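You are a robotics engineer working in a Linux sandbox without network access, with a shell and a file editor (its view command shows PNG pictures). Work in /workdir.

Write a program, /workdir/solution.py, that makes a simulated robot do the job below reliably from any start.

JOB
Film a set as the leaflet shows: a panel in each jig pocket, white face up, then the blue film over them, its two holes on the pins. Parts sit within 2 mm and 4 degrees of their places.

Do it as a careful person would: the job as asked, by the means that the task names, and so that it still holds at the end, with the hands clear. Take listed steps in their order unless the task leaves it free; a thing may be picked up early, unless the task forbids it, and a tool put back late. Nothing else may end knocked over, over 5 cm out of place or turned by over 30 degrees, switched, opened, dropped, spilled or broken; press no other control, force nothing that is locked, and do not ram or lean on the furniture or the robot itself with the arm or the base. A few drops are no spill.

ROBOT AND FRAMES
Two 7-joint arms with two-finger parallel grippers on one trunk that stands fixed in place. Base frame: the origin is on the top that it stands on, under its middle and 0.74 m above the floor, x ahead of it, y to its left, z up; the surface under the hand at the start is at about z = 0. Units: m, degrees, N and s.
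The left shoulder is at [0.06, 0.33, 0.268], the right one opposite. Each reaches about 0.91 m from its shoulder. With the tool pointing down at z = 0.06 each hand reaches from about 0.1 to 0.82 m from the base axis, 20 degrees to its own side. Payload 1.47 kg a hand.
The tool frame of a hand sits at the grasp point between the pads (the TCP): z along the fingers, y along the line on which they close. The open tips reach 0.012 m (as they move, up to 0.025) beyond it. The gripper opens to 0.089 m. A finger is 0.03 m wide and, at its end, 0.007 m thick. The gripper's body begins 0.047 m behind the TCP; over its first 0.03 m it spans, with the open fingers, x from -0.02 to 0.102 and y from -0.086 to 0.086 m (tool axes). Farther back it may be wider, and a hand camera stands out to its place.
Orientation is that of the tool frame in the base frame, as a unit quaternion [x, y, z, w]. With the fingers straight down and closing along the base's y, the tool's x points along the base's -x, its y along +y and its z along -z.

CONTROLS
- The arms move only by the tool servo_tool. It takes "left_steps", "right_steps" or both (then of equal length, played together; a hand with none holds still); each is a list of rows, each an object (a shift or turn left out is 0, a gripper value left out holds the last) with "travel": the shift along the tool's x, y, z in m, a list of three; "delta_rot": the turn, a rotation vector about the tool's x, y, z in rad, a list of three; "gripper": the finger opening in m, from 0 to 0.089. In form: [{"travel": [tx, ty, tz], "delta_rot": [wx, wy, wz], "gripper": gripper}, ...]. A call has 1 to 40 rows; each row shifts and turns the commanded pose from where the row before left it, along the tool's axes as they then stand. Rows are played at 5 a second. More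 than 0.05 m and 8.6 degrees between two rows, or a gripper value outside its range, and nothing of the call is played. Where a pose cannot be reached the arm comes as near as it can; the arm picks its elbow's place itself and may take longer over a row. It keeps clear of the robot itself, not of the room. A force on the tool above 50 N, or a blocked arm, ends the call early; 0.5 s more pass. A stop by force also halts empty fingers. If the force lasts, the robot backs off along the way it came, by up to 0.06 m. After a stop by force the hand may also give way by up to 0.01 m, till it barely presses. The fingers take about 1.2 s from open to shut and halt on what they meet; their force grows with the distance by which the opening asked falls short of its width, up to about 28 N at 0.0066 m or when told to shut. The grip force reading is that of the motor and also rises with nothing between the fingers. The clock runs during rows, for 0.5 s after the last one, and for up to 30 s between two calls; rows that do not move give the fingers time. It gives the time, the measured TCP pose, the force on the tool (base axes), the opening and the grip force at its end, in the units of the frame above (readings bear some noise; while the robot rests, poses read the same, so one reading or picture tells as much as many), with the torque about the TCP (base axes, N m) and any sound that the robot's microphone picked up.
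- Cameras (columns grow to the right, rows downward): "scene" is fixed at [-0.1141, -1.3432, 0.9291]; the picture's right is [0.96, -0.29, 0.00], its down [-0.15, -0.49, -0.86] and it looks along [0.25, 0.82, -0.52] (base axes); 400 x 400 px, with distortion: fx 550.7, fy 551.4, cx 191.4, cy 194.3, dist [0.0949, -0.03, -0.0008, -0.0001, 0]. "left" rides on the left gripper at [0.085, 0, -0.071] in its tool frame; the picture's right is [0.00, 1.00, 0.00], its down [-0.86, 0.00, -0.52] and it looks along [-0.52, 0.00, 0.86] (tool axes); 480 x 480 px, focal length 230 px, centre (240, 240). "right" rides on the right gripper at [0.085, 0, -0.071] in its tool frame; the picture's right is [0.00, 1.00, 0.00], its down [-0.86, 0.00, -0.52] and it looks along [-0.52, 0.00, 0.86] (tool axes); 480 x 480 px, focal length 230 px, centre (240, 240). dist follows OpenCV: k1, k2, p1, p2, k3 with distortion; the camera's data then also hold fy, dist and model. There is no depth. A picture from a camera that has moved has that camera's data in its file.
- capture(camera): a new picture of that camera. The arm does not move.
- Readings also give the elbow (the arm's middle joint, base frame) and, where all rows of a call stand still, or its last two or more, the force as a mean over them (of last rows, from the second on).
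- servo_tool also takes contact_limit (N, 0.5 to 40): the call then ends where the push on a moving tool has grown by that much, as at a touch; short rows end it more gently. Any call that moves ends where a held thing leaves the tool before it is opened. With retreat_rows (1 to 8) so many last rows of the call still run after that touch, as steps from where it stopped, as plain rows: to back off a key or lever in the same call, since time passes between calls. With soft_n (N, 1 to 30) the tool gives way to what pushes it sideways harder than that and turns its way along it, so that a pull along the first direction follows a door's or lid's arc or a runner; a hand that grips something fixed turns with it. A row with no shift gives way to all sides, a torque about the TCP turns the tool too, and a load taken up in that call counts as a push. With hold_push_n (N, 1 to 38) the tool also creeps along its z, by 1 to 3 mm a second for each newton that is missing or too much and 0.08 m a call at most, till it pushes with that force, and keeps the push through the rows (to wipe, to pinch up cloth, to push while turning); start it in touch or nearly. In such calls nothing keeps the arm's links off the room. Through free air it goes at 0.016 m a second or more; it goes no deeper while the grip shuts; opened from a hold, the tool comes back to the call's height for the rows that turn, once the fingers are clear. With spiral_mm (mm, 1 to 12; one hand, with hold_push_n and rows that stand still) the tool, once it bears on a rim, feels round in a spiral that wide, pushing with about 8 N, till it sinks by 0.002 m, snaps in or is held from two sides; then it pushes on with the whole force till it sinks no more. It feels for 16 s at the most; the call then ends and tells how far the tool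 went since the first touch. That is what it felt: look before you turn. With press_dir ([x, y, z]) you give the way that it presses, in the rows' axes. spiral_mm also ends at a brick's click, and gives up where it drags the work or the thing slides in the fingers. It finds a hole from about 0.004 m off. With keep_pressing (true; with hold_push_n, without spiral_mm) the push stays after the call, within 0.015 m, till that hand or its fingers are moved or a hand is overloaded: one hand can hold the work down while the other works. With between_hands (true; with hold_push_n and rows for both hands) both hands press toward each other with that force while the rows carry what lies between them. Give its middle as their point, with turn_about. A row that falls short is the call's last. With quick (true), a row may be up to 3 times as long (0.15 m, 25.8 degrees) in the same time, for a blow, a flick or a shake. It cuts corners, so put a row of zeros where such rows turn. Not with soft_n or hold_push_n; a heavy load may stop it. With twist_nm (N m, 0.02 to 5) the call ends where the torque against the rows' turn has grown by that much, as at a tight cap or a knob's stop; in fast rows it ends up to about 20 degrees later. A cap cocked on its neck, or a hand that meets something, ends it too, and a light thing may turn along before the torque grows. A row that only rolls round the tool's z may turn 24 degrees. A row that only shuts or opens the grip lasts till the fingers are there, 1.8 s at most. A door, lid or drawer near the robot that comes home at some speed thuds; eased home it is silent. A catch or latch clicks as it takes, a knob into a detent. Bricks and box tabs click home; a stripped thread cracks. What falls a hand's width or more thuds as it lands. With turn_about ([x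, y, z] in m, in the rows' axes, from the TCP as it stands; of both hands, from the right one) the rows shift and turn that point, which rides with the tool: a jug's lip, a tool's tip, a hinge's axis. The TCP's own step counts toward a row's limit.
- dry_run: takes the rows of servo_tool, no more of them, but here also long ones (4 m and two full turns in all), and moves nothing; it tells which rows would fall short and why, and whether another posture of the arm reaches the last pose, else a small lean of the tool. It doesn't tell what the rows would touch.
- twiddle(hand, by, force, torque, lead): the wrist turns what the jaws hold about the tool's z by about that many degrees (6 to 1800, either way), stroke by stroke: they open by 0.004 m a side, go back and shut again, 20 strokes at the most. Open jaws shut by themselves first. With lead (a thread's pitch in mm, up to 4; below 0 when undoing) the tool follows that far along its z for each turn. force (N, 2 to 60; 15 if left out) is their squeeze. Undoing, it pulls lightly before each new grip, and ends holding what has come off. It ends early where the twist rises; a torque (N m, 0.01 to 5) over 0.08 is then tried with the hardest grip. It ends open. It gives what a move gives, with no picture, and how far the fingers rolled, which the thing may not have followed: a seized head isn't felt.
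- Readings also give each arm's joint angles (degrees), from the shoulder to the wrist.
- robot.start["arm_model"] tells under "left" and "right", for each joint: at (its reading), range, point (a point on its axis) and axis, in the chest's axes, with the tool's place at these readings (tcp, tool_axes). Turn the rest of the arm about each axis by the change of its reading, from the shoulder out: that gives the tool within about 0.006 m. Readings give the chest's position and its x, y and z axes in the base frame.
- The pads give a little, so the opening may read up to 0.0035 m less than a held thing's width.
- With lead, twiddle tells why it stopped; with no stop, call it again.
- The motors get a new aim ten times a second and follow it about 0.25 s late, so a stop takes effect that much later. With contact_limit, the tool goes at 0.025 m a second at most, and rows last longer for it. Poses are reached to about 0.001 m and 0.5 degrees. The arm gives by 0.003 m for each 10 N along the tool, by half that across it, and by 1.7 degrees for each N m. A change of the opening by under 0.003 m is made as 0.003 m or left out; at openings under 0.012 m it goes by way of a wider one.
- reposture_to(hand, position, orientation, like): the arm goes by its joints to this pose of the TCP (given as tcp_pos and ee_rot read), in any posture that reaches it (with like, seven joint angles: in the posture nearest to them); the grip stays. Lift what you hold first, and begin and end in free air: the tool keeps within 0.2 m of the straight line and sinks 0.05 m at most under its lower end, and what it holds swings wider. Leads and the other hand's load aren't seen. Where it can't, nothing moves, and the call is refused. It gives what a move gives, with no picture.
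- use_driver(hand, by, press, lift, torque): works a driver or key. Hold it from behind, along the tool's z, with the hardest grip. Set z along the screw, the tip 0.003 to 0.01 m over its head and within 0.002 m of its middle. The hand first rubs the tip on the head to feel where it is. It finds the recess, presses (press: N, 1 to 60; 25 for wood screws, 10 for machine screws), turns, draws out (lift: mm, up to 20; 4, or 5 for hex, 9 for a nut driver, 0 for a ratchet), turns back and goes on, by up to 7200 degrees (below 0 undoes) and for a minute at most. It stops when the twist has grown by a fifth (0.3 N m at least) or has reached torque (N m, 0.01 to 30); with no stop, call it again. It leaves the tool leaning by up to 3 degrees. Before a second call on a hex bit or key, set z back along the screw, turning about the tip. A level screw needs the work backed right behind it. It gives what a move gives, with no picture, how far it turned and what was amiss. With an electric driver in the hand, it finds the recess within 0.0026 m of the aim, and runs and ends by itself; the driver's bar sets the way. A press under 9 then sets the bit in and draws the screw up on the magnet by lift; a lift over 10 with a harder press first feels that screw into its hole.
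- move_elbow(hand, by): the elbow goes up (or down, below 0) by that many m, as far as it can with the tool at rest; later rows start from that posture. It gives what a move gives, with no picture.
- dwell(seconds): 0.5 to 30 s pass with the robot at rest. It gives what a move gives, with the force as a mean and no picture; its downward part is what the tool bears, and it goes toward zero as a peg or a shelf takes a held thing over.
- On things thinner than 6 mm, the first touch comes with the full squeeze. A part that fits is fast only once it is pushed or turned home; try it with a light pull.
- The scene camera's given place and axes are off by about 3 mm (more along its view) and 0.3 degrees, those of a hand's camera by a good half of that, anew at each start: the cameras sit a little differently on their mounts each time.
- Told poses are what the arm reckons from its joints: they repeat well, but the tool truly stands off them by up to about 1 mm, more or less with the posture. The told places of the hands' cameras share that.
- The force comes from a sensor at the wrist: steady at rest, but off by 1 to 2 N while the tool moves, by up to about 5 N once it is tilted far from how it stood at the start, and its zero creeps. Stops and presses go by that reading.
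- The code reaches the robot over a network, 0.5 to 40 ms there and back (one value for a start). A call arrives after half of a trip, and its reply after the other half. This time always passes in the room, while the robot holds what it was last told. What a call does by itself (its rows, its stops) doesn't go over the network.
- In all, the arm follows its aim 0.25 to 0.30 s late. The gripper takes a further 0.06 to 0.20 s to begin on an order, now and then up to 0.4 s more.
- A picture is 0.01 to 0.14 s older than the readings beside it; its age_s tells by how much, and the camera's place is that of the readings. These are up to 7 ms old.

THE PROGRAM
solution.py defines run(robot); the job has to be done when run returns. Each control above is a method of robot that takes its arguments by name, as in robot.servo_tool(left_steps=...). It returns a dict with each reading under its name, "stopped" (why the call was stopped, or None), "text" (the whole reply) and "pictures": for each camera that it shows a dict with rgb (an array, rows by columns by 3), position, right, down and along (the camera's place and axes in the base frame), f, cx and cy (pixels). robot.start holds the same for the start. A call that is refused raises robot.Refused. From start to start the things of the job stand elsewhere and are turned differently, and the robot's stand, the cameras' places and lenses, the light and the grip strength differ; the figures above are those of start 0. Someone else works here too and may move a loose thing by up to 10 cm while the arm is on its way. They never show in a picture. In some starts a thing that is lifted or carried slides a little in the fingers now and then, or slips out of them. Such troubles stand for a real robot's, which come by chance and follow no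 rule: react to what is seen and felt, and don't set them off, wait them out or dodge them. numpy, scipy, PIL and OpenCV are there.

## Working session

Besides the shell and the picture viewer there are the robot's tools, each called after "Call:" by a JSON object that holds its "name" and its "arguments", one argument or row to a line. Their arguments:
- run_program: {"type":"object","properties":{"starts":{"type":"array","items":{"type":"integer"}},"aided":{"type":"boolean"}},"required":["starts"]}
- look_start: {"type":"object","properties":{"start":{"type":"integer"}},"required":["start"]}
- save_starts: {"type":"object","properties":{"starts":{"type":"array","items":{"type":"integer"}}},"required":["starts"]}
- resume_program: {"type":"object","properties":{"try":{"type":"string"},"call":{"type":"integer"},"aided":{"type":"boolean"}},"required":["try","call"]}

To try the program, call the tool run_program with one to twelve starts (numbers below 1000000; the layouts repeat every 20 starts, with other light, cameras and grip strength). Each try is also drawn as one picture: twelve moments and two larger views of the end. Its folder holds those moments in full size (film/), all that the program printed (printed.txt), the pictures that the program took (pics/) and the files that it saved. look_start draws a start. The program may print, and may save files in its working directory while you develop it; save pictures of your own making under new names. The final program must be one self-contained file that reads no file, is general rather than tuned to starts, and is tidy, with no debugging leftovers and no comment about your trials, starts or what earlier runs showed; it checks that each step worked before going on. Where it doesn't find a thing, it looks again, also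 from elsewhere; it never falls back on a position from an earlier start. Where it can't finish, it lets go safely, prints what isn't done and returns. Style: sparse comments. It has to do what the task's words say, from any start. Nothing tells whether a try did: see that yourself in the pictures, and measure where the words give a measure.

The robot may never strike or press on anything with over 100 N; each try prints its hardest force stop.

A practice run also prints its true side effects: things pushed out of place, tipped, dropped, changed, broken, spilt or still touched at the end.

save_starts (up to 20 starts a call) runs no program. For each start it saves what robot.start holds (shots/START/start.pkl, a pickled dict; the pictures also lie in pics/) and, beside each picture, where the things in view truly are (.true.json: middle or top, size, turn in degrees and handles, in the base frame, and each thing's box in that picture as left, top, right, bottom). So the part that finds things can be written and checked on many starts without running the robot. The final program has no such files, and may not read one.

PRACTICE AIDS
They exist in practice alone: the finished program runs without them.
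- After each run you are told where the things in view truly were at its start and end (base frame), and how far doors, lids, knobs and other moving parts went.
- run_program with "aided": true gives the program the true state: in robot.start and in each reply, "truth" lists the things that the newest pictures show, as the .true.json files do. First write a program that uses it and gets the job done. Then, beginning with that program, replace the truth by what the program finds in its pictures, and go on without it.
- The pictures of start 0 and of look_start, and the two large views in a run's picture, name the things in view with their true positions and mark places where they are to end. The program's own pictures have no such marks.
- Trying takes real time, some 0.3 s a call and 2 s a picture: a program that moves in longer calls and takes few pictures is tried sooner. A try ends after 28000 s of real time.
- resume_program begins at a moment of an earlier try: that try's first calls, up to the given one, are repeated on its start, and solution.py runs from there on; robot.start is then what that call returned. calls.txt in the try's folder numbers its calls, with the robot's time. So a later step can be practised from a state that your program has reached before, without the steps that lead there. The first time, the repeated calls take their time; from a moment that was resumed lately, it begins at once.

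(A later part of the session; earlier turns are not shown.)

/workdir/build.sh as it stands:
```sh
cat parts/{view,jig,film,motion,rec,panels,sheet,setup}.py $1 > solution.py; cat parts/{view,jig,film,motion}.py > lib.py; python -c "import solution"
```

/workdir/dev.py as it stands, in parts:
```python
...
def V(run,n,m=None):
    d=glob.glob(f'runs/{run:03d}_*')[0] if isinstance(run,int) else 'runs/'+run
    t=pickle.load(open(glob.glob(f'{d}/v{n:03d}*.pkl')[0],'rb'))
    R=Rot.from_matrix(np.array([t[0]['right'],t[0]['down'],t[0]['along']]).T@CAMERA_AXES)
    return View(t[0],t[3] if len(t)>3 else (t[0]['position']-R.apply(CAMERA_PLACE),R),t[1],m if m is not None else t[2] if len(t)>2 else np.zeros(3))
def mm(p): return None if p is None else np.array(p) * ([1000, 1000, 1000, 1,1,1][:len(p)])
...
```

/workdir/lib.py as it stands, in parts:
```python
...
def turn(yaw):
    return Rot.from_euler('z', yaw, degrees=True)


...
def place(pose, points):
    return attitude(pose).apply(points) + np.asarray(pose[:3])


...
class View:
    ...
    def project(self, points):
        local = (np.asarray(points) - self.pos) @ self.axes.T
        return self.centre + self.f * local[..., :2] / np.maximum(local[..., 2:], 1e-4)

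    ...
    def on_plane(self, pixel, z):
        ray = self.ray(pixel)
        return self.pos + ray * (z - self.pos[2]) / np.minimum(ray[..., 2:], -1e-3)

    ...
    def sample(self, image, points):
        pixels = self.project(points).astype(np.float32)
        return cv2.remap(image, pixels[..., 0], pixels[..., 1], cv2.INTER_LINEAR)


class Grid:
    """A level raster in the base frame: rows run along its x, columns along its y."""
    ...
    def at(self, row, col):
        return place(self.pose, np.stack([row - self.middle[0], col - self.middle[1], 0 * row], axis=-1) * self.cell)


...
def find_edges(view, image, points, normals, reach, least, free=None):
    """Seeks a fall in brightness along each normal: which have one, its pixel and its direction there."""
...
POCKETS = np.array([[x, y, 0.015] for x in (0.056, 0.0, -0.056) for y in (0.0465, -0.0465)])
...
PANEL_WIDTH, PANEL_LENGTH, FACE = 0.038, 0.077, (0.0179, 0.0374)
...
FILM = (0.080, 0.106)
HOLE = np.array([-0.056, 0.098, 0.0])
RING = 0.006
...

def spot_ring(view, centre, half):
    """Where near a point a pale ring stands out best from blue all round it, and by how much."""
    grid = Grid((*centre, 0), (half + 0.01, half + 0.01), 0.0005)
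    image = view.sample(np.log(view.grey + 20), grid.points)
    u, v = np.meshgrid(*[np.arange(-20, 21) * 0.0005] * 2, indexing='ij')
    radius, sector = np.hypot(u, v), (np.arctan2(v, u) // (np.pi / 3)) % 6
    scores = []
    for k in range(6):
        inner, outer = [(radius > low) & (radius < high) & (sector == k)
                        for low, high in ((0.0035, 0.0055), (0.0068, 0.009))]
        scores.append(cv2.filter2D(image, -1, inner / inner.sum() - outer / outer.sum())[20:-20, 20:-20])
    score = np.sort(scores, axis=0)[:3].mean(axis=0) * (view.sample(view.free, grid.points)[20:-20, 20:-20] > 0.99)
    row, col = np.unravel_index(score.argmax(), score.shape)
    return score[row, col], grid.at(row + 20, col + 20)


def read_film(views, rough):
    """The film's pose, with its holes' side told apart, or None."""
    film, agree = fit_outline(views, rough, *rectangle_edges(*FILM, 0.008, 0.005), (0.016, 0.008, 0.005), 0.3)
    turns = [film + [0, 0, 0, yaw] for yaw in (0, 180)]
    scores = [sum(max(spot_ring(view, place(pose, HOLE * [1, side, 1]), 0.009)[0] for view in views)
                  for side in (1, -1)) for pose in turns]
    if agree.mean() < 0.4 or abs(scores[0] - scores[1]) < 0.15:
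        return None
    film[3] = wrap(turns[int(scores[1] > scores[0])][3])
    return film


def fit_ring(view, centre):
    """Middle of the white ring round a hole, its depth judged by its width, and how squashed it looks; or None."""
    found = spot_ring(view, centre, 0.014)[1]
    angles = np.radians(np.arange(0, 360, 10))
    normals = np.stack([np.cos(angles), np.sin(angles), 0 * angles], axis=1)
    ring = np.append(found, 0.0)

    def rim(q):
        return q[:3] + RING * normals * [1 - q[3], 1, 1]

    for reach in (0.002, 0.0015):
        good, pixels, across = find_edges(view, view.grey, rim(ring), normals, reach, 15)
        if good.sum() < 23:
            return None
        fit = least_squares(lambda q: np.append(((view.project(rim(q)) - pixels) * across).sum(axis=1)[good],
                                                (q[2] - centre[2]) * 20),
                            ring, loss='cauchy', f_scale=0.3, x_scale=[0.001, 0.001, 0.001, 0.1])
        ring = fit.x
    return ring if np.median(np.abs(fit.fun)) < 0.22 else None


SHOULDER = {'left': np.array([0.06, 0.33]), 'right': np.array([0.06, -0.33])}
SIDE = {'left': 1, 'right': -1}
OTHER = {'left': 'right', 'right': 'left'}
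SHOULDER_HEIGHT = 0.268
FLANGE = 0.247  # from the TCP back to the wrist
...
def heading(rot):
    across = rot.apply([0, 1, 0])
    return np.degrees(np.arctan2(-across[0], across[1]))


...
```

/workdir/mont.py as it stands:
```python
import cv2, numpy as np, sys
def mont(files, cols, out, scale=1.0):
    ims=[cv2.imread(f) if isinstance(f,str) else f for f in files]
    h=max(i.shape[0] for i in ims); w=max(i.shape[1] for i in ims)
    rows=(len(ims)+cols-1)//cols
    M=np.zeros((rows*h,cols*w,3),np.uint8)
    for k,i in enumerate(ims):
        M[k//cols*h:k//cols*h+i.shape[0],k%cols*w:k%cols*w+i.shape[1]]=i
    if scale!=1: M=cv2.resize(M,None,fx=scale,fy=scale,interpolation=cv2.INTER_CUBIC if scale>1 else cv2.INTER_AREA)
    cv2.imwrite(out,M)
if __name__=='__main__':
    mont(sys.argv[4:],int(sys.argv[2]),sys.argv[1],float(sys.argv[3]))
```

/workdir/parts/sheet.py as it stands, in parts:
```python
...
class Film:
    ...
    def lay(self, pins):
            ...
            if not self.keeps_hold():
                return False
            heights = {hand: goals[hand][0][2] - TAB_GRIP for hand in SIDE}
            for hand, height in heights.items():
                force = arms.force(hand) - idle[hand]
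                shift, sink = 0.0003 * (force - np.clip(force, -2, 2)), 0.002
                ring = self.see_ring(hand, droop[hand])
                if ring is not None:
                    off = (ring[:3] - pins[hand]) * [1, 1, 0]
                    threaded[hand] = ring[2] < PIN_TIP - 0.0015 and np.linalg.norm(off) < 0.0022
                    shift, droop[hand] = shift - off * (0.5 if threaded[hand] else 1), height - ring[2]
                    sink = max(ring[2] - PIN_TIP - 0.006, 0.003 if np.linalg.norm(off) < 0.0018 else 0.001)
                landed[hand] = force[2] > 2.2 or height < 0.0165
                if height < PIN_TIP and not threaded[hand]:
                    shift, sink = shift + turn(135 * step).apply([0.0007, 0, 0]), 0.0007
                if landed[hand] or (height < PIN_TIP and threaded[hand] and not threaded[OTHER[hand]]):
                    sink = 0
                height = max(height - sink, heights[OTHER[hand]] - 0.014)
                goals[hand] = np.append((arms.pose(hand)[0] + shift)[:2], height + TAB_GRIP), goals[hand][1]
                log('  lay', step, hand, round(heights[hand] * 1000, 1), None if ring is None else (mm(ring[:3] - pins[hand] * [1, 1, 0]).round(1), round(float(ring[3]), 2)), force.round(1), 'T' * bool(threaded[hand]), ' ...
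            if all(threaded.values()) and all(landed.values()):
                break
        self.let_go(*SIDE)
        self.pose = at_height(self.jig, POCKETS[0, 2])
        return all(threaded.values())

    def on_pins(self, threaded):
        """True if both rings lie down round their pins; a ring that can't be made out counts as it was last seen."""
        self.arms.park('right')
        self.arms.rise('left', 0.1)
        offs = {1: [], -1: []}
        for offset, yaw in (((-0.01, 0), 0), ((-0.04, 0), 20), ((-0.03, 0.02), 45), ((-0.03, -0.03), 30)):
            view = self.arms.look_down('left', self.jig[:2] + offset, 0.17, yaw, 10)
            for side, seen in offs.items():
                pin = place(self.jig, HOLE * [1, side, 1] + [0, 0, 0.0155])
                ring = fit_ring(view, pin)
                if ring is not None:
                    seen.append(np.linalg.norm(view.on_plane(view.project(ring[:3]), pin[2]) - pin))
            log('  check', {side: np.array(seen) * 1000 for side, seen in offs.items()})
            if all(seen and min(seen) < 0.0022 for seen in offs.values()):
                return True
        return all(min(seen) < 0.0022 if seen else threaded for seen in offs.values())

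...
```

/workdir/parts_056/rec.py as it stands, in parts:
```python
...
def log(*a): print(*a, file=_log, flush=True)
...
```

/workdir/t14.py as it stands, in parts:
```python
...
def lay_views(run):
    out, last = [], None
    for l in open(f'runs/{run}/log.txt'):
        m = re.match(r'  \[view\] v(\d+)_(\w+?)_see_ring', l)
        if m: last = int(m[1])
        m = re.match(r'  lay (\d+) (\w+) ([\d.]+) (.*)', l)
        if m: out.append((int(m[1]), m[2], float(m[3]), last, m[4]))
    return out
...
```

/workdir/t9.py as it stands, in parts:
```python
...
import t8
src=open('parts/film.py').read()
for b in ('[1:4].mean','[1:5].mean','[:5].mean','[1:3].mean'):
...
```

View /workdir/v/a.png

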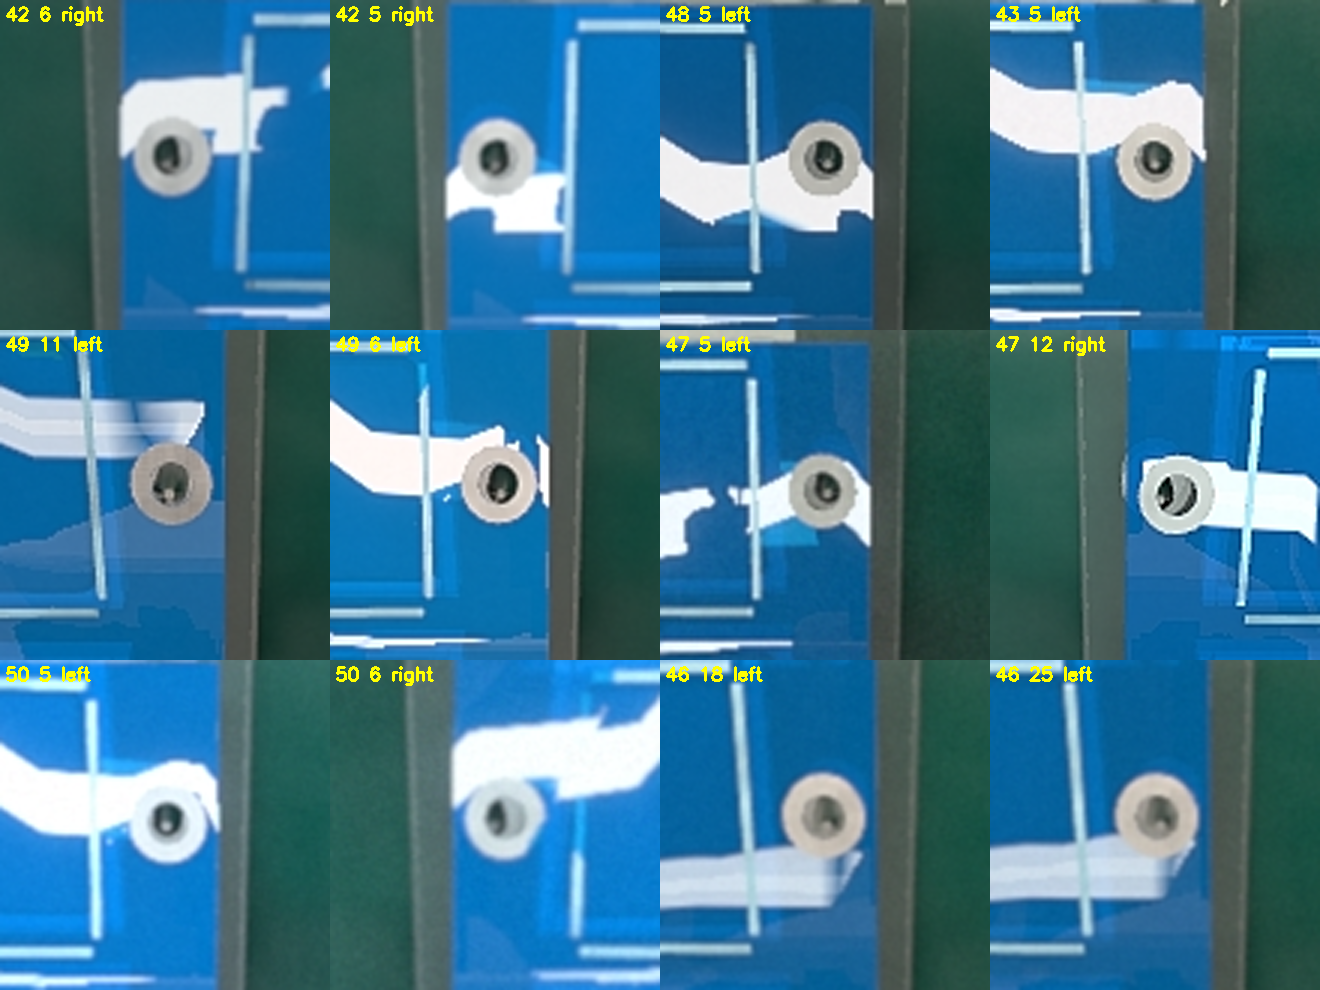

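```bash
cd /workdir && cat > t15.py <<'EOF'
import sys, pickle
from dev import *
from t14 import lay_views
import lib
from multiprocessing import Pool
PIN_TIP, TAB_GRIP = 0.0236, 0.029

def ring_contrast(view, centre, half, beside):
    grid = Grid((*centre, 0), (half + 0.01, half + 0.01), 0.0005)
    image = view.sample(np.log(view.grey + 20), grid.points)
    u, v = np.meshgrid(*[np.arange(-20, 21) * 0.0005] * 2, indexing='ij')
    radius, sector = np.hypot(u, v), (np.arctan2(v, u) // (np.pi / 3)) % 6
    def mean(mask): return cv2.filter2D(image, -1, mask / mask.sum())[20:-20, 20:-20]
    rings = np.array([mean((radius > 0.0035) & (radius < 0.0055) & (sector == k)) for k in range(6)])
    outs = np.array([mean((radius > 0.0068) & (radius < 0.009) & (sector == k)) for k in range(6)])
    hole = mean(radius < 0.0025)
    score = np.minimum(rings.min(axis=0) - hole, 0.5) + 0.5 * (rings - outs).mean(axis=0) - (rings.max(axis=0) - rings.min(axis=0))
    score = np.where(view.sample(view.free, grid.points)[20:-20, 20:-20] > 0.99, score, -9)
    row, col = np.unravel_index(score.argmax(), score.shape)
    return score[row, col], grid.at(row + 20, col + 20)

def fit_ring2(view, centre):
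    score, found = ring_contrast(view, centre, 0.014, 0)
    angles = np.radians(np.arange(0, 360, 10))
    normals = np.stack([np.cos(angles), np.sin(angles), 0 * angles], axis=1)
    ring = np.append(found, 0.0)
    tone = np.median(view.sample(view.grey, (found + 0.0045 * normals)[None]))
    image = -np.abs(view.grey - tone)
    def rim(q): return q[:3] + RING * normals * [1 - q[3], 1, 1]
    for reach in (0.002, 0.0015):
        good, pixels, across = find_edges(view, image, rim(ring), normals, reach, 12)
        if good.sum() < 23: return None
        fit = least_squares(lambda q: np.append(((view.project(rim(q)) - pixels) * across).sum(axis=1)[good], (q[2] - centre[2]) * 20),
                            ring, loss='cauchy', f_scale=0.3, x_scale=[0.001, 0.001, 0.001, 0.1])
        ring = fit.x
    hole = view.sample(view.grey, (ring[:3] + 0.0015 * normals)[None]).mean()
    return np.append(ring, [np.median(np.abs(fit.fun)), hole / tone, score, good.sum()])

def see(view, hand, droop, f):
    for sag in (droop, 0.0, 0.02):
        from_tab = HOLE * [1, SIDE[hand], 1] - [0, SIDE[hand] * FILM[1], TAB_GRIP + sag]
        ring = f(view, view.tcp + turn(heading(view.rot)).apply(from_tab))
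        if ring is not None and (len(ring) == 4 or ring[4] < 0.22):
            highest = max(view.tcp[2] - TAB_GRIP - 0.012, PIN_TIP)
            return np.append(view.on_plane(view.project(ring[:3]), min(ring[2], highest))[:2], ring[2:])
def one(run):
    out = []
    _, jig, pins = pickle.load(open(f'runs/{run}/state.pkl', 'rb'))
    droop = {}
    for step, hand, h, n, txt in lay_views(run):
        if step == 0: droop[hand] = 0.015
        v = V(run, n)
        a, b = see(v, hand, droop[hand], fit_ring), see(v, hand, droop[hand], fit_ring2)
        for r in (a, b):
            if r is not None: r[:3] = (r[:3] - pins[hand] * [1, 1, 0]) * 1000
        if b is not None: droop[hand] = (h - b[2]) / 1000
        out.append((run, step, hand, h, n, a, b))
    return out
if __name__ == '__main__':
    runs = [d.split('/')[1] for d in sorted(glob.glob('runs/05[3-9]_*')) if glob.glob(d + '/state.pkl')]
    res = sum(Pool(8).map(one, runs), [])
    pickle.dump(res, open('/tmp/rings.pkl', 'wb'))
    print(len(res), 'none old', sum(r[5] is None for r in res), 'new', sum(r[6] is None for r in res))
    B = np.array([r[6] for r in res if r[6] is not None])
    print(np.percentile(B[:, 3:], [0, 0.5, 2, 50, 98, 99.5, 100], axis=0))
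    D = np.array([r[6][:4] - r[5] for r in res if r[6] is not None and r[5] is not None])
    print(np.percentile(D, [0, 1, 5, 50, 95, 99, 100], axis=0))
    for r in res:
        if r[6] is None or abs(r[6][3]) > 0.07 or (r[5] is not None and np.abs(r[6][:3] - r[5][:3]).max() > 2): print(*r)
EOF
nproc; time python t15.py | cut -c1-170 | head -80
```

```text
2
708 none old 38 new 2
[[-0.2   0.03  0.13  0.48 24.  ]
 [-0.13  0.03  0.15  0.74 30.  ]
 [-0.05  0.04  0.25  0.78 32.  ]
 [-0.02  0.08  0.51  1.15 36.  ]
 [ 0.08  0.17  0.72  1.51 36.  ]
 [ 0.09  0.19  0.74  1.53 36.  ]
 [ 0.09  0.21  0.77  1.56 36.  ]]
[[ -0.79  -9.48 -35.44  -0.48]
 [ -0.52  -0.13  -4.92  -0.05]
 [ -0.36  -0.07  -0.07  -0.01]
 [ -0.07  -0.     0.51  -0.  ]
 [  0.03   0.06   1.39   0.01]
 [  0.85   0.14   1.84   0.03]
 [  6.35  15.34   9.63   0.16]]
053_start10 4 left 34.6 56 [-0.85 -0.54 30.25 -0.13] [-0.97 -0.56 31.56 -0.14  0.19  0.54  0.97 35.  ]
053_start10 6 right 39.1 61 None [ 0.24  0.95 16.87 -0.07  0.09  0.31  0.68 36.  ]
053_start11 10 right 19.0 66 [-1.03 -0.13 21.21 -0.01] [-0.55 -0.19 19.2  -0.05  0.12  0.51  1.05 36.  ]
053_start2 9 left 22.0 63 [ 0.98 -0.76 26.33  0.09] [ 0.96 -0.74 26.89  0.09  0.08  0.71  0.85 36.  ]
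053_start2 10 left 21.3 65 [ 0.18 -0.51 25.95  0.08] [ 0.16 -0.51 26.27  0.08  0.08  0.72  0.86 36.  ]
053_start2 11 left 21.3 67 [ 0.56 -0.38 26.42  0.08] [ 0.53 -0.37 26.91  0.08  0.09  0.71  0.9  36.  ]
053_start2 12 left 21.3 69 [ 0.54 -0.37 26.35  0.08] [ 0.51 -0.36 26.74  0.08  0.08  0.72  0.92 36.  ]
053_start2 13 left 21.3 71 [ 0.12 -0.55 26.45  0.08] [ 0.12 -0.56 26.8   0.08  0.06  0.73  0.91 36.  ]
053_start2 14 left 21.3 73 [ 0.4  -0.42 26.58  0.09] [ 0.39 -0.41 27.    0.08  0.07  0.75  0.89 36.  ]
053_start2 15 left 21.3 75 [ 0.3  -0.52 26.56  0.08] [ 0.29 -0.5  27.01  0.08  0.07  0.74  0.89 36.  ]
053_start2 16 left 21.3 77 [ 0.29 -0.43 26.07  0.08] [ 0.28 -0.42 26.56  0.08  0.05  0.77  0.75 36.  ]
053_start2 17 left 21.3 79 [ 0.45 -0.38 26.26  0.09] [ 0.43 -0.36 26.84  0.09  0.07  0.72  0.91 36.  ]
053_start2 18 left 21.3 81 [ 0.53 -0.44 26.61  0.09] [ 0.5  -0.43 27.03  0.08  0.11  0.73  0.89 36.  ]
053_start2 19 left 21.3 83 [ 0.38 -0.49 26.87  0.09] [ 0.37 -0.48 27.05  0.08  0.06  0.75  0.82 36.  ]
053_start2 20 left 21.3 85 [ 0.44 -0.41 26.59  0.09] [ 0.41 -0.4  27.08  0.09  0.11  0.73  0.79 36.  ]
053_start2 21 left 21.3 87 [ 0.48 -0.45 26.72  0.09] [ 0.46 -0.44 27.12  0.09  0.13  0.73  0.82 36.  ]
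053_start2 22 left 21.3 89 [ 0.52 -0.42 26.63  0.08] [ 0.5  -0.41 26.99  0.08  0.1   0.75  0.8  36.  ]
053_start2 23 left 21.3 91 [ 0.69 -0.54 26.26  0.08] [ 0.67 -0.52 26.87  0.08  0.1   0.72  0.91 36.  ]
053_start2 24 left 21.3 93 [ 0.55 -0.46 26.67  0.09] [ 0.54 -0.46 27.13  0.09  0.12  0.74  0.84 36.  ]
053_start2 25 left 21.3 95 [ 0.7  -0.44 26.57  0.09] [ 0.68 -0.42 27.2   0.09  0.12  0.73  0.88 36.  ]
053_start2 7 right 34.0 121 None [ 0.51 -0.83 19.41 -0.13  0.11  0.32  0.76 36.  ]
056_start1 6 left 35.4 60 [-0.53  0.1  26.66 -0.01] [ 0.08 -0.28 21.23 -0.07  0.12  0.2   1.24 36.  ]
056_start14 5 left 34.0 58 [-0.26 -0.49 35.29  0.06] [-0.1  -1.05 23.13 -0.07  0.17  0.51  1.13 36.  ]
056_start14 5 right 34.8 59 None [ 0.39  0.18 32.08 -0.17  0.12  0.45  0.92 26.  ]
056_start14 9 left 22.0 66 [-1.24 -0.02 21.87 -0.01] [-0.47 -0.03 19.13 -0.04  0.1   0.49  1.15 36.  ]
056_start16 0 left 60.0 48 [ 5.73 -0.33 46.07  0.  ] [ 5.18 -0.23 48.09  0.01  0.12  0.4   1.4  36.  ]
056_start19 6 right 31.0 59 None [ 0.14  0.62 20.11 -0.14  0.17  0.27  0.77 32.  ]
057_start41 0 right 60.0 46 [ 5.35 -0.09 43.04 -0.01] [ 4.56 -0.25 45.71  0.01  0.08  0.43  1.32 36.  ]
057_start41 1 right 46.6 48 [-0.36  0.06 29.52 -0.  ] [-0.96 -0.06 31.66  0.01  0.08  0.61  1.38 36.  ]
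057_start41 2 right 43.6 50 [-1.01  0.02 27.45 -0.02] [-1.62 -0.09 29.63 -0.01  0.07  0.47  1.4  36.  ]
057_start41 5 right 34.6 56 None None
057_start42 5 left 32.0 57 [-1.52  0.09 27.97 -0.08] [-1.51  0.1  25.46 -0.12  0.16  0.33  1.02 36.  ]
057_start42 6 right 32.0 60 [-5.75 10.15 14.37 -0.09] [-1.29  0.67 24.   -0.03  0.09  0.44  0.87 36.  ]
057_start43 5 left 34.7 57 [ -6.72 -14.6   60.11   0.46] [-0.37 -0.37 24.67 -0.02  0.11  0.29  0.86 36.  ]
057_start44 5 right 34.0 64 [-0.45  1.26 32.84  0.04] None
057_start45 6 left 32.8 64 None [-2.83 -0.48 35.29 -0.2   0.21  0.5   0.93 30.  ]
057_start46 9 right 22.8 67 [-0.89  0.42 24.26  0.  ] [ 0.43  0.45 19.38 -0.05  0.11  0.64  0.88 36.  ]
057_start47 5 left 41.4 60 [-2.15 -0.13 42.08  0.13] [ 0.59 -0.94 19.28 -0.11  0.15  0.49  0.91 36.  ]
057_start47 6 left 28.9 62 [-2.21 -0.11 24.12  0.  ] [-1.2  -0.14 20.03 -0.05  0.14  0.53  0.9  36.  ]
057_start47 12 right 32.7 75 [-0.07  3.28 28.93  0.01] [-0.07  3.03 23.92 -0.05  0.12  0.55  1.11 36.  ]
057_start49 5 left 34.7 55 None [-0.48 -0.09 22.25 -0.07  0.14  0.27  1.   36.  ]
057_start49 6 left 32.7 57 [-3.13  0.21 28.85 -0.18] [-1.82  0.35 23.61 -0.02  0.2   0.31  0.9  36.  ]
057_start50 5 left 33.7 71 [ -3.59 -14.88  52.36   0.38] [ 0.06  0.47 23.36 -0.03  0.14  0.32  0.88 36.  ]
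real	0m15.704s
user	0m28.882s
sys	0m1.745s
```

```bash
cd /workdir && python - <<'EOF'
s = open('t15.py').read()
s = s.replace("""        good, pixels, across = find_edges(view, image, rim(ring), normals, reach, 12)
""", """        good, pixels, across = find_edges(view, view.grey, rim(ring), normals, reach, 15)
        if MODE:
            g2, p2, a2 = find_edges(view, -view.grey, rim(ring), normals, reach, 12)
            pixels[g2], across[g2], good = p2[g2], a2[g2], good | g2
""").replace("PIN_TIP, TAB_GRIP = 0.0236, 0.029", "PIN_TIP, TAB_GRIP = 0.0236, 0.029; MODE = int(sys.argv[1])")
s = s.replace("if r[6] is None or abs(r[6][3]) > 0.07 or", "if r[6] is not None and (not -0.07 < r[6][3] < 0.1 or").replace("max() > 2): print", "max() > 2)): print")
open('t15.py', 'w').write(s)
EOF
for m in 0 1; do python t15.py $m | cut -c1-170 | head -50; done
```

```text
708 none old 37 new 15
[[-0.25  0.02  0.13  0.63 23.  ]
 [-0.16  0.02  0.15  0.74 25.  ]
 [-0.05  0.03  0.25  0.82 26.  ]
 [-0.01  0.07  0.51  1.16 36.  ]
 [ 0.08  0.16  0.72  1.51 36.  ]
 [ 0.09  0.2   0.74  1.53 36.  ]
 [ 0.12  0.22  0.77  1.56 36.  ]]
[[-0.34 -0.06 -4.68 -0.01]
 [-0.02 -0.01 -0.19 -0.  ]
 [-0.01 -0.   -0.04 -0.  ]
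 [ 0.    0.    0.    0.  ]
 [ 0.01  0.    0.04  0.  ]
 [ 0.03  0.01  0.08  0.  ]
 [ 0.93  0.09  1.98  0.1 ]]
053_start10 4 left 34.6 56 [-0.85 -0.54 30.29 -0.13] [-0.86 -0.54 30.3  -0.13  0.11  0.54  0.97 32.  ]
053_start15 5 right 34.0 57 None [-2.57 -0.15 42.95 -0.25  0.19  0.71  0.89 30.  ]
056_start14 5 right 34.8 59 None [-0.28  0.22 29.27 -0.09  0.14  0.3   0.92 26.  ]
057_start41 6 right 32.6 58 None [-1.11  0.75 22.44 -0.11  0.1   0.34  0.96 26.  ]
057_start42 5 left 32.0 57 [-1.52  0.08 27.97 -0.08] [-1.52  0.09 27.97 -0.08  0.09  0.32  1.02 29.  ]
057_start42 5 right 34.0 58 None [ 0.03 -0.07 30.81 -0.16  0.11  0.42  0.93 26.  ]
057_start45 5 left 34.8 62 None [ 0.69 -0.43 35.8  -0.16  0.12  0.51  0.89 27.  ]
057_start45 6 left 32.8 64 None [-2.81 -0.48 35.11 -0.2   0.19  0.49  0.93 30.  ]
057_start47 5 left 41.4 60 [-2.15 -0.13 42.08  0.13] [-2.15 -0.13 41.9   0.12  0.17  0.45  0.91 28.  ]
057_start49 5 left 34.7 55 None [-1.32 -0.3  26.27 -0.11  0.21  0.35  0.83 28.  ]
057_start49 6 left 32.7 57 [-3.13  0.21 28.85 -0.18] [-2.2   0.19 24.16 -0.08  0.09  0.33  1.   23.  ]
057_start50 5 left 33.7 71 [-1.85  0.43 33.73 -0.21] [-1.65  0.42 32.76 -0.19  0.2   0.34  0.91 28.  ]
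708 none old 37 new 4
[[-0.13  0.02  0.13  0.63 23.  ]
 [-0.1   0.02  0.15  0.71 30.  ]
 [-0.05  0.03  0.25  0.79 32.  ]
 [-0.01  0.08  0.51  1.15 36.  ]
 [ 0.08  0.16  0.72  1.51 36.  ]
 [ 0.09  0.18  0.74  1.53 36.  ]
 [ 0.09  0.21  0.77  1.56 36.  ]]
[[ -8.83  -9.45 -36.52  -0.48]
 [ -0.06  -0.06  -4.77  -0.05]
 [ -0.01  -0.01  -0.35  -0.  ]
 [  0.     0.     0.     0.  ]
 [  0.06   0.     0.04   0.  ]
 [  1.17   0.06   0.15   0.03]
 [  6.3   14.23  10.78   0.2 ]]
053_start10 4 left 34.6 56 [-0.85 -0.54 30.29 -0.13] [-0.85 -0.53 30.05 -0.13  0.12  0.54  0.97 34.  ]
053_start11 10 right 19.0 66 [-0.93 -0.13 20.85 -0.01] [-0.26 -0.15 18.39 -0.04  0.08  0.51  1.06 35.  ]
053_start2 7 right 34.0 121 None [ 0.38 -0.86 19.88 -0.12  0.11  0.32  0.76 36.  ]
056_start1 6 left 35.4 60 [-0.53  0.1  26.71 -0.01] [-0.57 -0.01 24.46 -0.03  0.09  0.19  1.23 36.  ]
056_start14 5 left 34.0 58 [-0.27 -0.62 32.59  0.03] [-0.16 -1.04 23.32 -0.06  0.13  0.51  1.13 34.  ]
056_start14 5 right 34.8 59 None [-0.28  0.22 29.27 -0.09  0.14  0.3   0.92 26.  ]
056_start14 9 left 22.0 66 [-1.25 -0.02 21.89 -0.01] [-0.34 -0.09 18.67 -0.04  0.07  0.49  1.14 35.  ]
056_start14 10 left 22.0 68 [-0.82  0.01 21.83 -0.03] [-0.03 -0.05 19.27 -0.05  0.15  0.49  1.08 35.  ]
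056_start19 6 right 31.0 59 None [-0.18  0.49 21.27 -0.12  0.16  0.27  0.77 34.  ]
056_start2 5 right 40.1 54 None [ 0.08  0.62 19.67 -0.12  0.15  0.35  0.73 36.  ]
056_start2 6 right 38.1 56 [-0.89  0.09 21.83 -0.05] [-0.83  0.11 20.96 -0.09  0.17  0.33  1.08 35.  ]
057_start41 8 left 22.3 61 [-1.11 -0.09 24.76 -0.01] [ 0.26 -0.09 18.69 -0.07  0.11  0.56  0.97 36.  ]
057_start41 9 left 21.6 63 [ -5.86 -10.55  49.08   0.49] [-0.61 -0.   22.98  0.02  0.11  0.58  0.77 34.  ]
057_start42 5 left 32.0 57 [-1.52  0.09 27.97 -0.08] [-1.52  0.11 27.75 -0.08  0.11  0.32  1.01 35.  ]
057_start42 6 right 32.0 60 [-5.75 10.15 14.37 -0.09] [-1.32  0.7  25.14 -0.02  0.06  0.44  0.87 34.  ]
057_start42 10 left 22.0 67 [-1.2   0.21 24.54 -0.  ] [-0.09  0.19 19.79 -0.06  0.12  0.6   1.07 35.  ]
057_start42 13 left 19.9 73 [-1.91 -0.15 22.34 -0.01] [-1.26 -0.2  20.09 -0.04  0.12  0.53  0.98 34.  ]
057_start43 5 left 34.7 57 [ -6.72 -14.6   60.11   0.46] [-0.41 -0.36 23.59 -0.02  0.11  0.29  0.87 35.  ]
057_start46 9 right 22.8 67 [-0.89  0.42 24.26  0.  ] [ 0.53  0.48 18.98 -0.05  0.09  0.64  0.88 34.  ]
057_start47 5 left 41.4 60 [-2.15 -0.13 42.08  0.13] [-2.14 -0.03 38.67  0.09  0.2   0.42  0.89 35.  ]
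057_start47 6 left 28.9 62 [-2.21 -0.12 24.3   0.  ] [-1.16 -0.17 19.98 -0.04  0.1   0.5   0.98 34.  ]
057_start47 12 right 32.7 75 [-0.06  3.3  29.3   0.01] [-0.06  3.06 24.46 -0.04  0.07  0.55  1.11 36.  ]
057_start48 5 left 33.6 57 [ 7.88 -4.   20.38  0.12] [-0.95 -0.29 23.74 -0.02  0.09  0.33  0.83 36.  ]
057_start49 6 left 32.7 57 [-3.13  0.21 28.85 -0.18] [-1.85  0.34 24.19 -0.01  0.21  0.31  0.93 36.  ]
057_start50 5 left 33.7 71 [-1.85  0.43 33.73 -0.21] [ 0.    0.48 24.29 -0.01  0.12  0.33  0.88 34.  ]
```

```bash
cd /workdir && python - <<'EOF'
def sub(p, old, new):
    path = f'parts/{p}.py'
    s = open(path).read()
    assert s.count(old) == 1, (path, old, s.count(old))
    open(path, 'w').write(s.replace(old, new))
s = open('parts/film.py').read()
a, b = s.index('def spot_ring'), s.index('def read_film')
c = s.index('def fit_ring')
s = s[:a] + '''def ring_tones(view, centre, half):
    """Places near a point and, for a ring at each, the tones of its hole, of its six sectors and of their surround."""
    grid = Grid((*centre, 0), (half + 0.01, half + 0.01), 0.0005)
    image = view.sample(np.log(view.grey + 20), grid.points)
    u, v = np.meshgrid(*[np.arange(-20, 21) * 0.0005] * 2, indexing='ij')
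    radius, sector = np.hypot(u, v), (np.arctan2(v, u) // (np.pi / 3)) % 6
    seen = view.sample(view.free, grid.points)[20:-20, 20:-20] > 0.99

    def tone(mask):
        return cv2.filter2D(image, -1, mask / mask.sum())[20:-20, 20:-20] * seen

    ring, around = [np.array([tone((radius > low) & (radius < high) & (sector == k)) for k in range(6)])
                    for low, high in ((0.0035, 0.0055), (0.0068, 0.009))]
    return grid.points[20:-20, 20:-20], tone(radius < 0.0025), ring, around


def ring_contrast(view, centre):
    """How well a pale ring near a point stands out from blue all round it."""
    _, _, ring, around = ring_tones(view, centre, 0.009)
    return np.sort(ring - around, axis=0)[:3].mean(axis=0).max()


''' + s[b:c].replace("""    scores = [sum(max(spot_ring(view, place(pose, HOLE * [1, side, 1]), 0.009)[0] for view in views)
                  for side in (1, -1)) for pose in turns]
""", """    scores = [sum(max(ring_contrast(view, place(pose, HOLE * [1, side, 1])) for view in views) for side in (1, -1))
              for pose in turns]
""") + '''def fit_ring(view, centre):
    """Middle of the pale ring round a hole, its depth judged by its width; or None. Glare beside it is paler still."""
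    places, hole, tones, around = ring_tones(view, centre, 0.014)
    score = np.minimum(tones.min(axis=0) - hole, 0.5) + 0.5 * (tones - around).mean(axis=0) - np.ptp(tones, axis=0)
    if score.max() < 0.4:
        return None
    angles = np.radians(np.arange(0, 360, 10))
    normals = np.stack([np.cos(angles), np.sin(angles), 0 * angles], axis=1)
    ring = np.append(places.reshape(-1, 3)[score.argmax()], 0.0)

    def rim(q):
        return q[:3] + RING * normals * [1 - q[3], 1, 1]

    for reach in (0.002, 0.0015):
        good, pixels, across = find_edges(view, view.grey, rim(ring), normals, reach, 15)
        glare, glare_pixels, _ = find_edges(view, -view.grey, rim(ring), normals, reach, 12)
        good, pixels[glare] = good | glare, glare_pixels[glare]
        if good.sum() < 23:
            return None
        fit = least_squares(lambda q: np.append(((view.project(rim(q)) - pixels) * across).sum(axis=1)[good],
                                                (q[2] - centre[2]) * 20),
                            ring, loss='cauchy', f_scale=0.3, x_scale=[0.001, 0.001, 0.001, 0.1])
        ring = fit.x
    return ring[:3] if np.median(np.abs(fit.fun)) < 0.22 and -0.08 < ring[3] < 0.12 else None
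'''
open('parts/film.py', 'w').write(s)
sub('sheet', """                return np.append(view.on_plane(view.project(ring[:3]), min(ring[2], highest))[:2], ring[2:])
""", """                return np.append(view.on_plane(view.project(ring), min(ring[2], highest))[:2], ring[2])
""")
sub('sheet', """                    off = (ring[:3] - pins[hand]) * [1, 1, 0]
""", """                    most = 0.0025 if ring[2] < PIN_TIP + 0.005 else 0.015
                    off = np.clip(ring - pins[hand], -most, most) * [1, 1, 0]
""")
sub('sheet', "(mm(ring[:3] - pins[hand] * [1, 1, 0]).round(1), round(float(ring[3]), 2))", "(mm(ring - pins[hand] * [1, 1, 0]).round(1), 0)")
sub('sheet', "view.on_plane(view.project(ring[:3]), pin[2])", "view.on_plane(view.project(ring), pin[2])")
EOF
cp lib.py lib_old.py; bash build.sh; cat > t16.py <<'EOF'
import pickle, re
from dev import *
import lib_old
# final checks and film readings on recorded pictures: old against new
n_old = n_new = n = 0; worst = []
for d in sorted(glob.glob('runs/0[45]*_*')):
    if not glob.glob(d + '/state.pkl'): continue
    _, jig, pins = pickle.load(open(d + '/state.pkl', 'rb'))
    for f in sorted(glob.glob(d + '/v*on_pins.pkl')):
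        v = V(d[5:], int(re.search(r'/v(\d+)', f)[1]))
        for side in (1, -1):
            pin = place(jig, HOLE * [1, side, 1] + [0, 0, 0.0155])
            r = [None if r is None else round(float(np.linalg.norm(v.on_plane(v.project(r[:3]), pin[2]) - pin)) * 1000, 1) for r in (lib_old.fit_ring(v, pin), fit_ring(v, pin))]
            n += 1; n_old += r[0] is not None; n_new += r[1] is not None
            if None in r or abs(r[0] - r[1]) > 0.3 or r[1] > 1.8: print(f, side, r, round(float(ring_contrast(v, pin)) - float(lib_old.spot_ring(v, pin, 0.009)[0]), 5))
print(n, n_old, n_new)
EOF
python t16.py; sed -i 's/^def see(view/def see(view/' t15.py
```

```text
runs/041_start12/v070_left_on_pins.pkl -1 [0.5, None] -0.0
runs/053_start11/v071_left_on_pins.pkl 1 [1.1, None] 0.0
runs/053_start2/v097_left_on_pins.pkl 1 [None, None] -0.0
runs/053_start2/v098_left_on_pins.pkl 1 [None, None] 0.0
runs/053_start2/v099_left_on_pins.pkl 1 [None, None] -0.0
runs/053_start2/v099_left_on_pins.pkl -1 [None, None] 0.0
runs/053_start2/v100_left_on_pins.pkl 1 [None, None] -0.0
runs/056_start1/v076_left_on_pins.pkl 1 [1.2, None] 0.0
runs/056_start1/v076_left_on_pins.pkl -1 [0.6, None] -0.0
runs/056_start14/v074_left_on_pins.pkl 1 [0.8, None] -0.0
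runs/056_start14/v074_left_on_pins.pkl -1 [1.0, None] 0.0
runs/056_start19/v072_left_on_pins.pkl 1 [0.6, None] 0.0
runs/056_start2/v069_left_on_pins.pkl 1 [0.7, None] -0.0
runs/057_start43/v075_left_on_pins.pkl -1 [0.2, None] -0.0
runs/057_start44/v081_left_on_pins.pkl 1 [0.5, None] 0.0
runs/057_start44/v081_left_on_pins.pkl -1 [0.4, None] 0.0
runs/057_start46/v100_left_on_pins.pkl -1 [0.8, None] -0.0
runs/057_start48/v077_left_on_pins.pkl 1 [0.7, None] 0.0
runs/057_start49/v073_left_on_pins.pkl 1 [0.9, None] 0.0
runs/057_start50/v103_left_on_pins.pkl 1 [0.8, None] 0.0
52 47 32
```

```bash
cd /workdir && cat > t17.py <<'EOF'
import pickle, re
from dev import *
import lib_old
ims = []
for d in sorted(glob.glob('runs/05[67]*_*')):
    _, jig, pins = pickle.load(open(d + '/state.pkl', 'rb'))
    for f in sorted(glob.glob(d + '/v*on_pins.pkl')):
        v = V(d[5:], int(re.search(r'/v(\d+)', f)[1]))
        for side in (1, -1):
            pin = place(jig, HOLE * [1, side, 1] + [0, 0, 0.0155])
            if fit_ring(v, pin) is None:
                places, hole, tones, around = ring_tones(v, pin, 0.014)
                score = np.minimum(tones.min(axis=0) - hole, 0.5) + 0.5 * (tones - around).mean(axis=0) - np.ptp(tones, axis=0)
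                i = np.unravel_index(score.argmax(), score.shape)
                print(f[5:22], side, round(float(score.max()), 2), mm(places[i] - pin), tones[:, i[0], i[1]] - hole[i], lib_old.fit_ring(v, pin)[3].round(2))
                c = v.project(pin).round().astype(int)
                ims.append(cv2.resize(v.rgb[c[1] - 25:c[1] + 25, c[0] - 25:c[0] + 25, ::-1], (200, 200), interpolation=cv2.INTER_CUBIC))
cv2.imwrite('v/a.png', np.vstack([np.hstack(ims[:6]), np.hstack(ims[6:12])]))
EOF
python t17.py
```

```text
056_start1/v076_l 1 0.04 [ 7.  12.5  0. ] [0.   0.02 0.02 0.01 0.01 0.03] -0.02
056_start1/v076_l -1 0.21 [ 0.5 -1.   0. ] [0.61 0.64 0.69 0.23 0.16 0.62] -0.05
056_start14/v074_ 1 0.33 [0. 0. 0.] [0.55 0.14 0.14 0.61 0.61 0.61] 0.01
056_start14/v074_ -1 0.26 [ 0.5 -1.   0. ] [0.58 0.58 0.53 0.11 0.1  0.55] 0.02
056_start19/v072_ 1 0.31 [0.5 0.  0. ] [0.58 0.23 0.32 0.68 0.69 0.69] 0.02
056_start2/v069_l 1 0.36 [0.5 0.5 0. ] [0.48 0.19 0.28 0.56 0.52 0.56] 0.02
057_start43/v075_ -1 0.29 [0.  0.5 0. ] [0.61 0.64 0.62 0.19 0.16 0.63] 0.01
057_start44/v081_ 1 0.28 [ 0.5 -0.5  0. ] [0.57 0.04 0.06 0.63 0.62 0.67] 0.02
057_start44/v081_ -1 0.18 [ 0.  -0.5  0. ] [0.61 0.54 0.71 0.28 0.05 0.68] 0.02
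057_start46/v100_ -1 0.31 [0.5 0.5 0. ] [0.58 0.57 0.63 0.35 0.18 0.59] 0.02
057_start48/v077_ 1 0.14 [ 1.  -0.5  0. ] [0.32 0.01 0.19 0.57 0.6  0.49] 0.02
057_start49/v073_ 1 0.17 [-7.5 -8.5  0. ] [0.61 0.77 0.46 0.6  0.72 0.74] 0.02
057_start50/v103_ 1 0.11 [0.5 0.5 0. ] [0.58 0.11 0.24 0.66 0.6  0.66] 0.02
```

View /workdir/v/a.png

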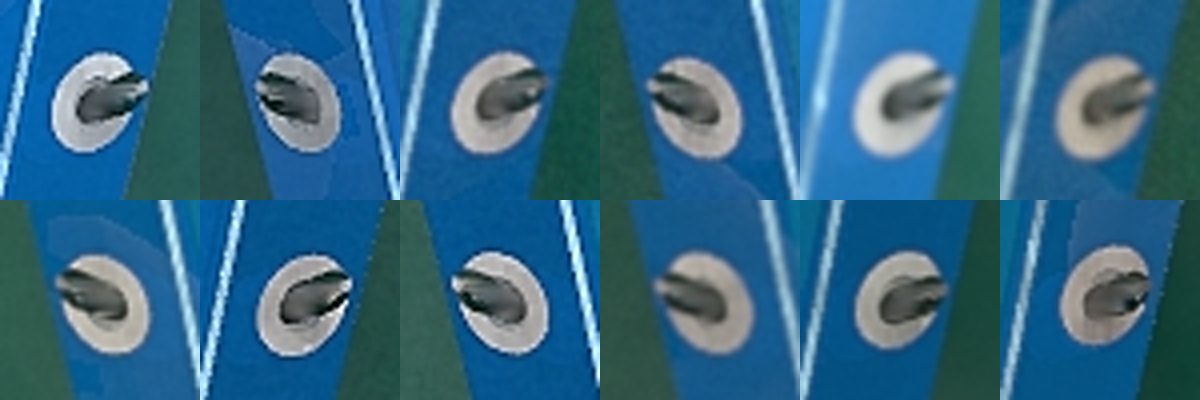

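```bash
cd /workdir && python - <<'EOF'
def sub(p, old, new):
    path = f'parts/{p}.py'
    s = open(path).read()
    assert s.count(old) == 1, (path, old, s.count(old))
    open(path, 'w').write(s.replace(old, new))
sub('film', """    score = np.minimum(tones.min(axis=0) - hole, 0.5) + 0.5 * (tones - around).mean(axis=0) - np.ptp(tones, axis=0)
""", """    open_tones = np.sort(tones, axis=0)[2:]  # a pin can hide two sectors
    score = np.minimum(open_tones[0] - hole, 0.5) + 0.5 * (tones - around).mean(axis=0) - np.ptp(open_tones, axis=0)
""")
s = open('t15.py').read()
s = s.replace("see(v, hand, droop[hand], fit_ring), see(v, hand, droop[hand], fit_ring2)", "see(v, hand, droop[hand], fit_ring2), see(v, hand, droop[hand], lambda v, c: (lambda r: None if r is None else np.append(r, 0))(fit_ring(v, c)))")
s = s.replace("r[6][:4] - r[5] for", "r[6][:3] - r[5][:3] for").replace("if r[6] is not None and (not -0.07 < r[6][3] < 0.1 or", "if r[6] is None or (r[5] is None or")
open('t18.py', 'w').write(s)
EOF
bash build.sh; python t16.py; python t18.py 1 | cut -c1-150
```

```text
runs/053_start2/v097_left_on_pins.pkl 1 [None, None] -0.0
runs/053_start2/v098_left_on_pins.pkl 1 [None, None] 0.0
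runs/053_start2/v099_left_on_pins.pkl 1 [None, None] -0.0
runs/053_start2/v099_left_on_pins.pkl -1 [None, None] 0.0
runs/053_start2/v100_left_on_pins.pkl 1 [None, None] -0.0
52 47 47
708 none old 4 new 8
[[0.]
 [0.]
 [0.]
 [0.]
 [0.]
 [0.]
 [0.]]
[[-0.84 -1.37 -0.35]
 [-0.02 -0.   -0.08]
 [-0.01 -0.   -0.03]
 [ 0.    0.    0.  ]
 [ 0.01  0.    0.03]
 [ 0.02  0.    0.1 ]
 [ 0.08  0.02 19.  ]]
053_start10 4 left 34.6 56 [-0.86 -0.53 30.   -0.13  0.13  0.54  0.97 34.  ] None
053_start2 7 right 34.0 121 [ 0.38 -0.86 19.88 -0.12  0.11  0.32  0.76 36.  ] [-0.46 -2.23 38.88  0.  ]
056_start14 5 right 34.8 59 [-0.28  0.22 29.26 -0.09  0.15  0.3   0.92 26.  ] None
056_start19 6 right 31.0 59 [-0.18  0.49 21.26 -0.12  0.16  0.27  0.77 34.  ] None
056_start2 5 right 40.1 54 [ 0.08  0.62 19.67 -0.12  0.15  0.35  0.73 36.  ] None
056_start2 6 right 38.1 56 [-0.84  0.1  20.99 -0.09  0.17  0.33  1.1  35.  ] None
057_start41 5 right 34.6 56 None None
057_start44 5 right 34.0 64 None None
057_start47 6 right 39.7 63 None None
057_start49 5 left 34.7 55 None [-0.98 -0.23 25.07  0.  ]
```

```bash
cd /workdir && python - <<'EOF'
def sub(p, old, new):
    path = f'parts/{p}.py'
    s = open(path).read()
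    assert s.count(old) == 1, (path, old, s.count(old))
    open(path, 'w').write(s.replace(old, new))
sub('sheet', """                    sink = max(ring[2] - PIN_TIP - 0.006, 0.003 if np.linalg.norm(off) < 0.0018 else 0.001)
""", """                    gap = min(ring[2], height - 0.01) - PIN_TIP
                    sink = max(gap - 0.006, 0.003 if np.linalg.norm(off) < 0.0018 else 0.001)
""")
EOF
bash build.sh; for s in 41 42 45; do echo "== $s"; grep -B1 "no fit\|placed" runs/057_start$s/log.txt | grep -v "^--" | cut -c1-130 | sed 's/array//g' | grep -B1 -A3 "no fit" | head -30; done; grep -h "placed" runs/05[367]*/log.txt | grep -c True;  grep "placed" runs/05[367]*/log.txt | grep False | cut -c1-170
```

```text
== 41
  [view] v018_left_seat t=160
  no fit in hand
  [view] v021_left_seat t=169
  placed (([-0.02, -0.36, -0.49]), ([-0.41,  0.15,  0.55])) True
  [view] v025_left_seat t=196
--
  [view] v027_left_seat t=216
  no fit in hand
  [view] v029_left_seat t=223
  placed (([ 0.47, -0.2 , -0.44]), ([-0.  , -0.21,  0.39])) True
  [view] v034_left_seat t=250
== 42
  [view] v026_left_seat t=203
  no fit in hand
  [view] v028_left_seat t=210
  placed (([-0.61,  0.2 , -0.2 ]), ([ 0.14,  0.17, -0.23])) True
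  [view] v032_left_seat t=237
--
  [view] v037_left_seat t=271
  no fit in hand
  [view] v040_left_seat t=278
  placed (([ 0.11,  0.72, -0.63]), ([0.03, 0.15, 0.34])) True
== 45
  [view] v015_left_seat t=83
  no fit in hand
  [view] v018_left_seat t=92
  placed (([-0.52,  0.33, -0.16]), ([0.63, 0.34, 0.3 ])) True
  [view] v022_left_seat t=110
--
  [view] v024_left_seat t=121
  no fit in hand
  [view] v027_left_seat t=129
  placed (([0.13, 0.22, 0.12]), ([ 0.56, -2.29,  0.41])) False
  [view] v031_left_seat t=144
  no fit in hand
  [view] v033_left_seat t=151
  placed (([ 0.33,  0.51, -0.51]), ([ 0.32, -0.88,  0.4 ])) True
  [view] v037_left_seat t=175
--
  [view] v039_left_seat t=194
  no fit in hand
  [view] v041_left_seat t=201
  placed (([-0.25, -0.7 ,  0.79]), ([ 0.05, -0.44,  0.04])) True
122
runs/057_start45/log.txt:  placed (array([0.13, 0.22, 0.12]), array([ 0.56, -2.29,  0.41])) False
```

```bash
cd /workdir && cat > t19.py <<'EOF'
import pickle, re, sys
from dev import *
ims = []
for d in [glob.glob(f'runs/{r}')[0] for r in sys.argv[1:]]:
    _, jig, pins = pickle.load(open(d + '/state.pkl', 'rb'))
    f = sorted(glob.glob(d + '/v*on_pins.pkl'))[-1]
    v = V(d[5:], int(re.search(r'/v(\d+)', f)[1]))
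    g = Grid((*jig[:2], 0.0152, jig[3]), (0.095, 0.12), 0.0005)
    im = np.dstack([v.sample(v.rgb[:, :, k].copy(), g.points) for k in (2, 1, 0)])
    for p in POCKETS:
        for sx in (-1, 1):
            for sy in (-1, 1):
                c = g.middle + (p[:2] + [sx * FACE[0], sy * FACE[1]]) / g.cell
                cv2.circle(im, (int(round(c[1])), int(round(c[0]))), 1, (0, 0, 255), -1)
    im = np.ascontiguousarray(im[::-1, ::-1]); cv2.putText(im, d[5:], (5, 15), 0, .5, (0, 255, 255)); ims.append(im)
while len(ims) % 3: ims.append(0 * ims[0])
cv2.imwrite('v/a.png', np.vstack([np.hstack(ims[i:i + 3]) for i in range(0, len(ims), 3)]))
EOF
python t19.py 057_start49 057_start47 057_start50 057_start43 057_start46 057_start42
```

```text
(no output)
```

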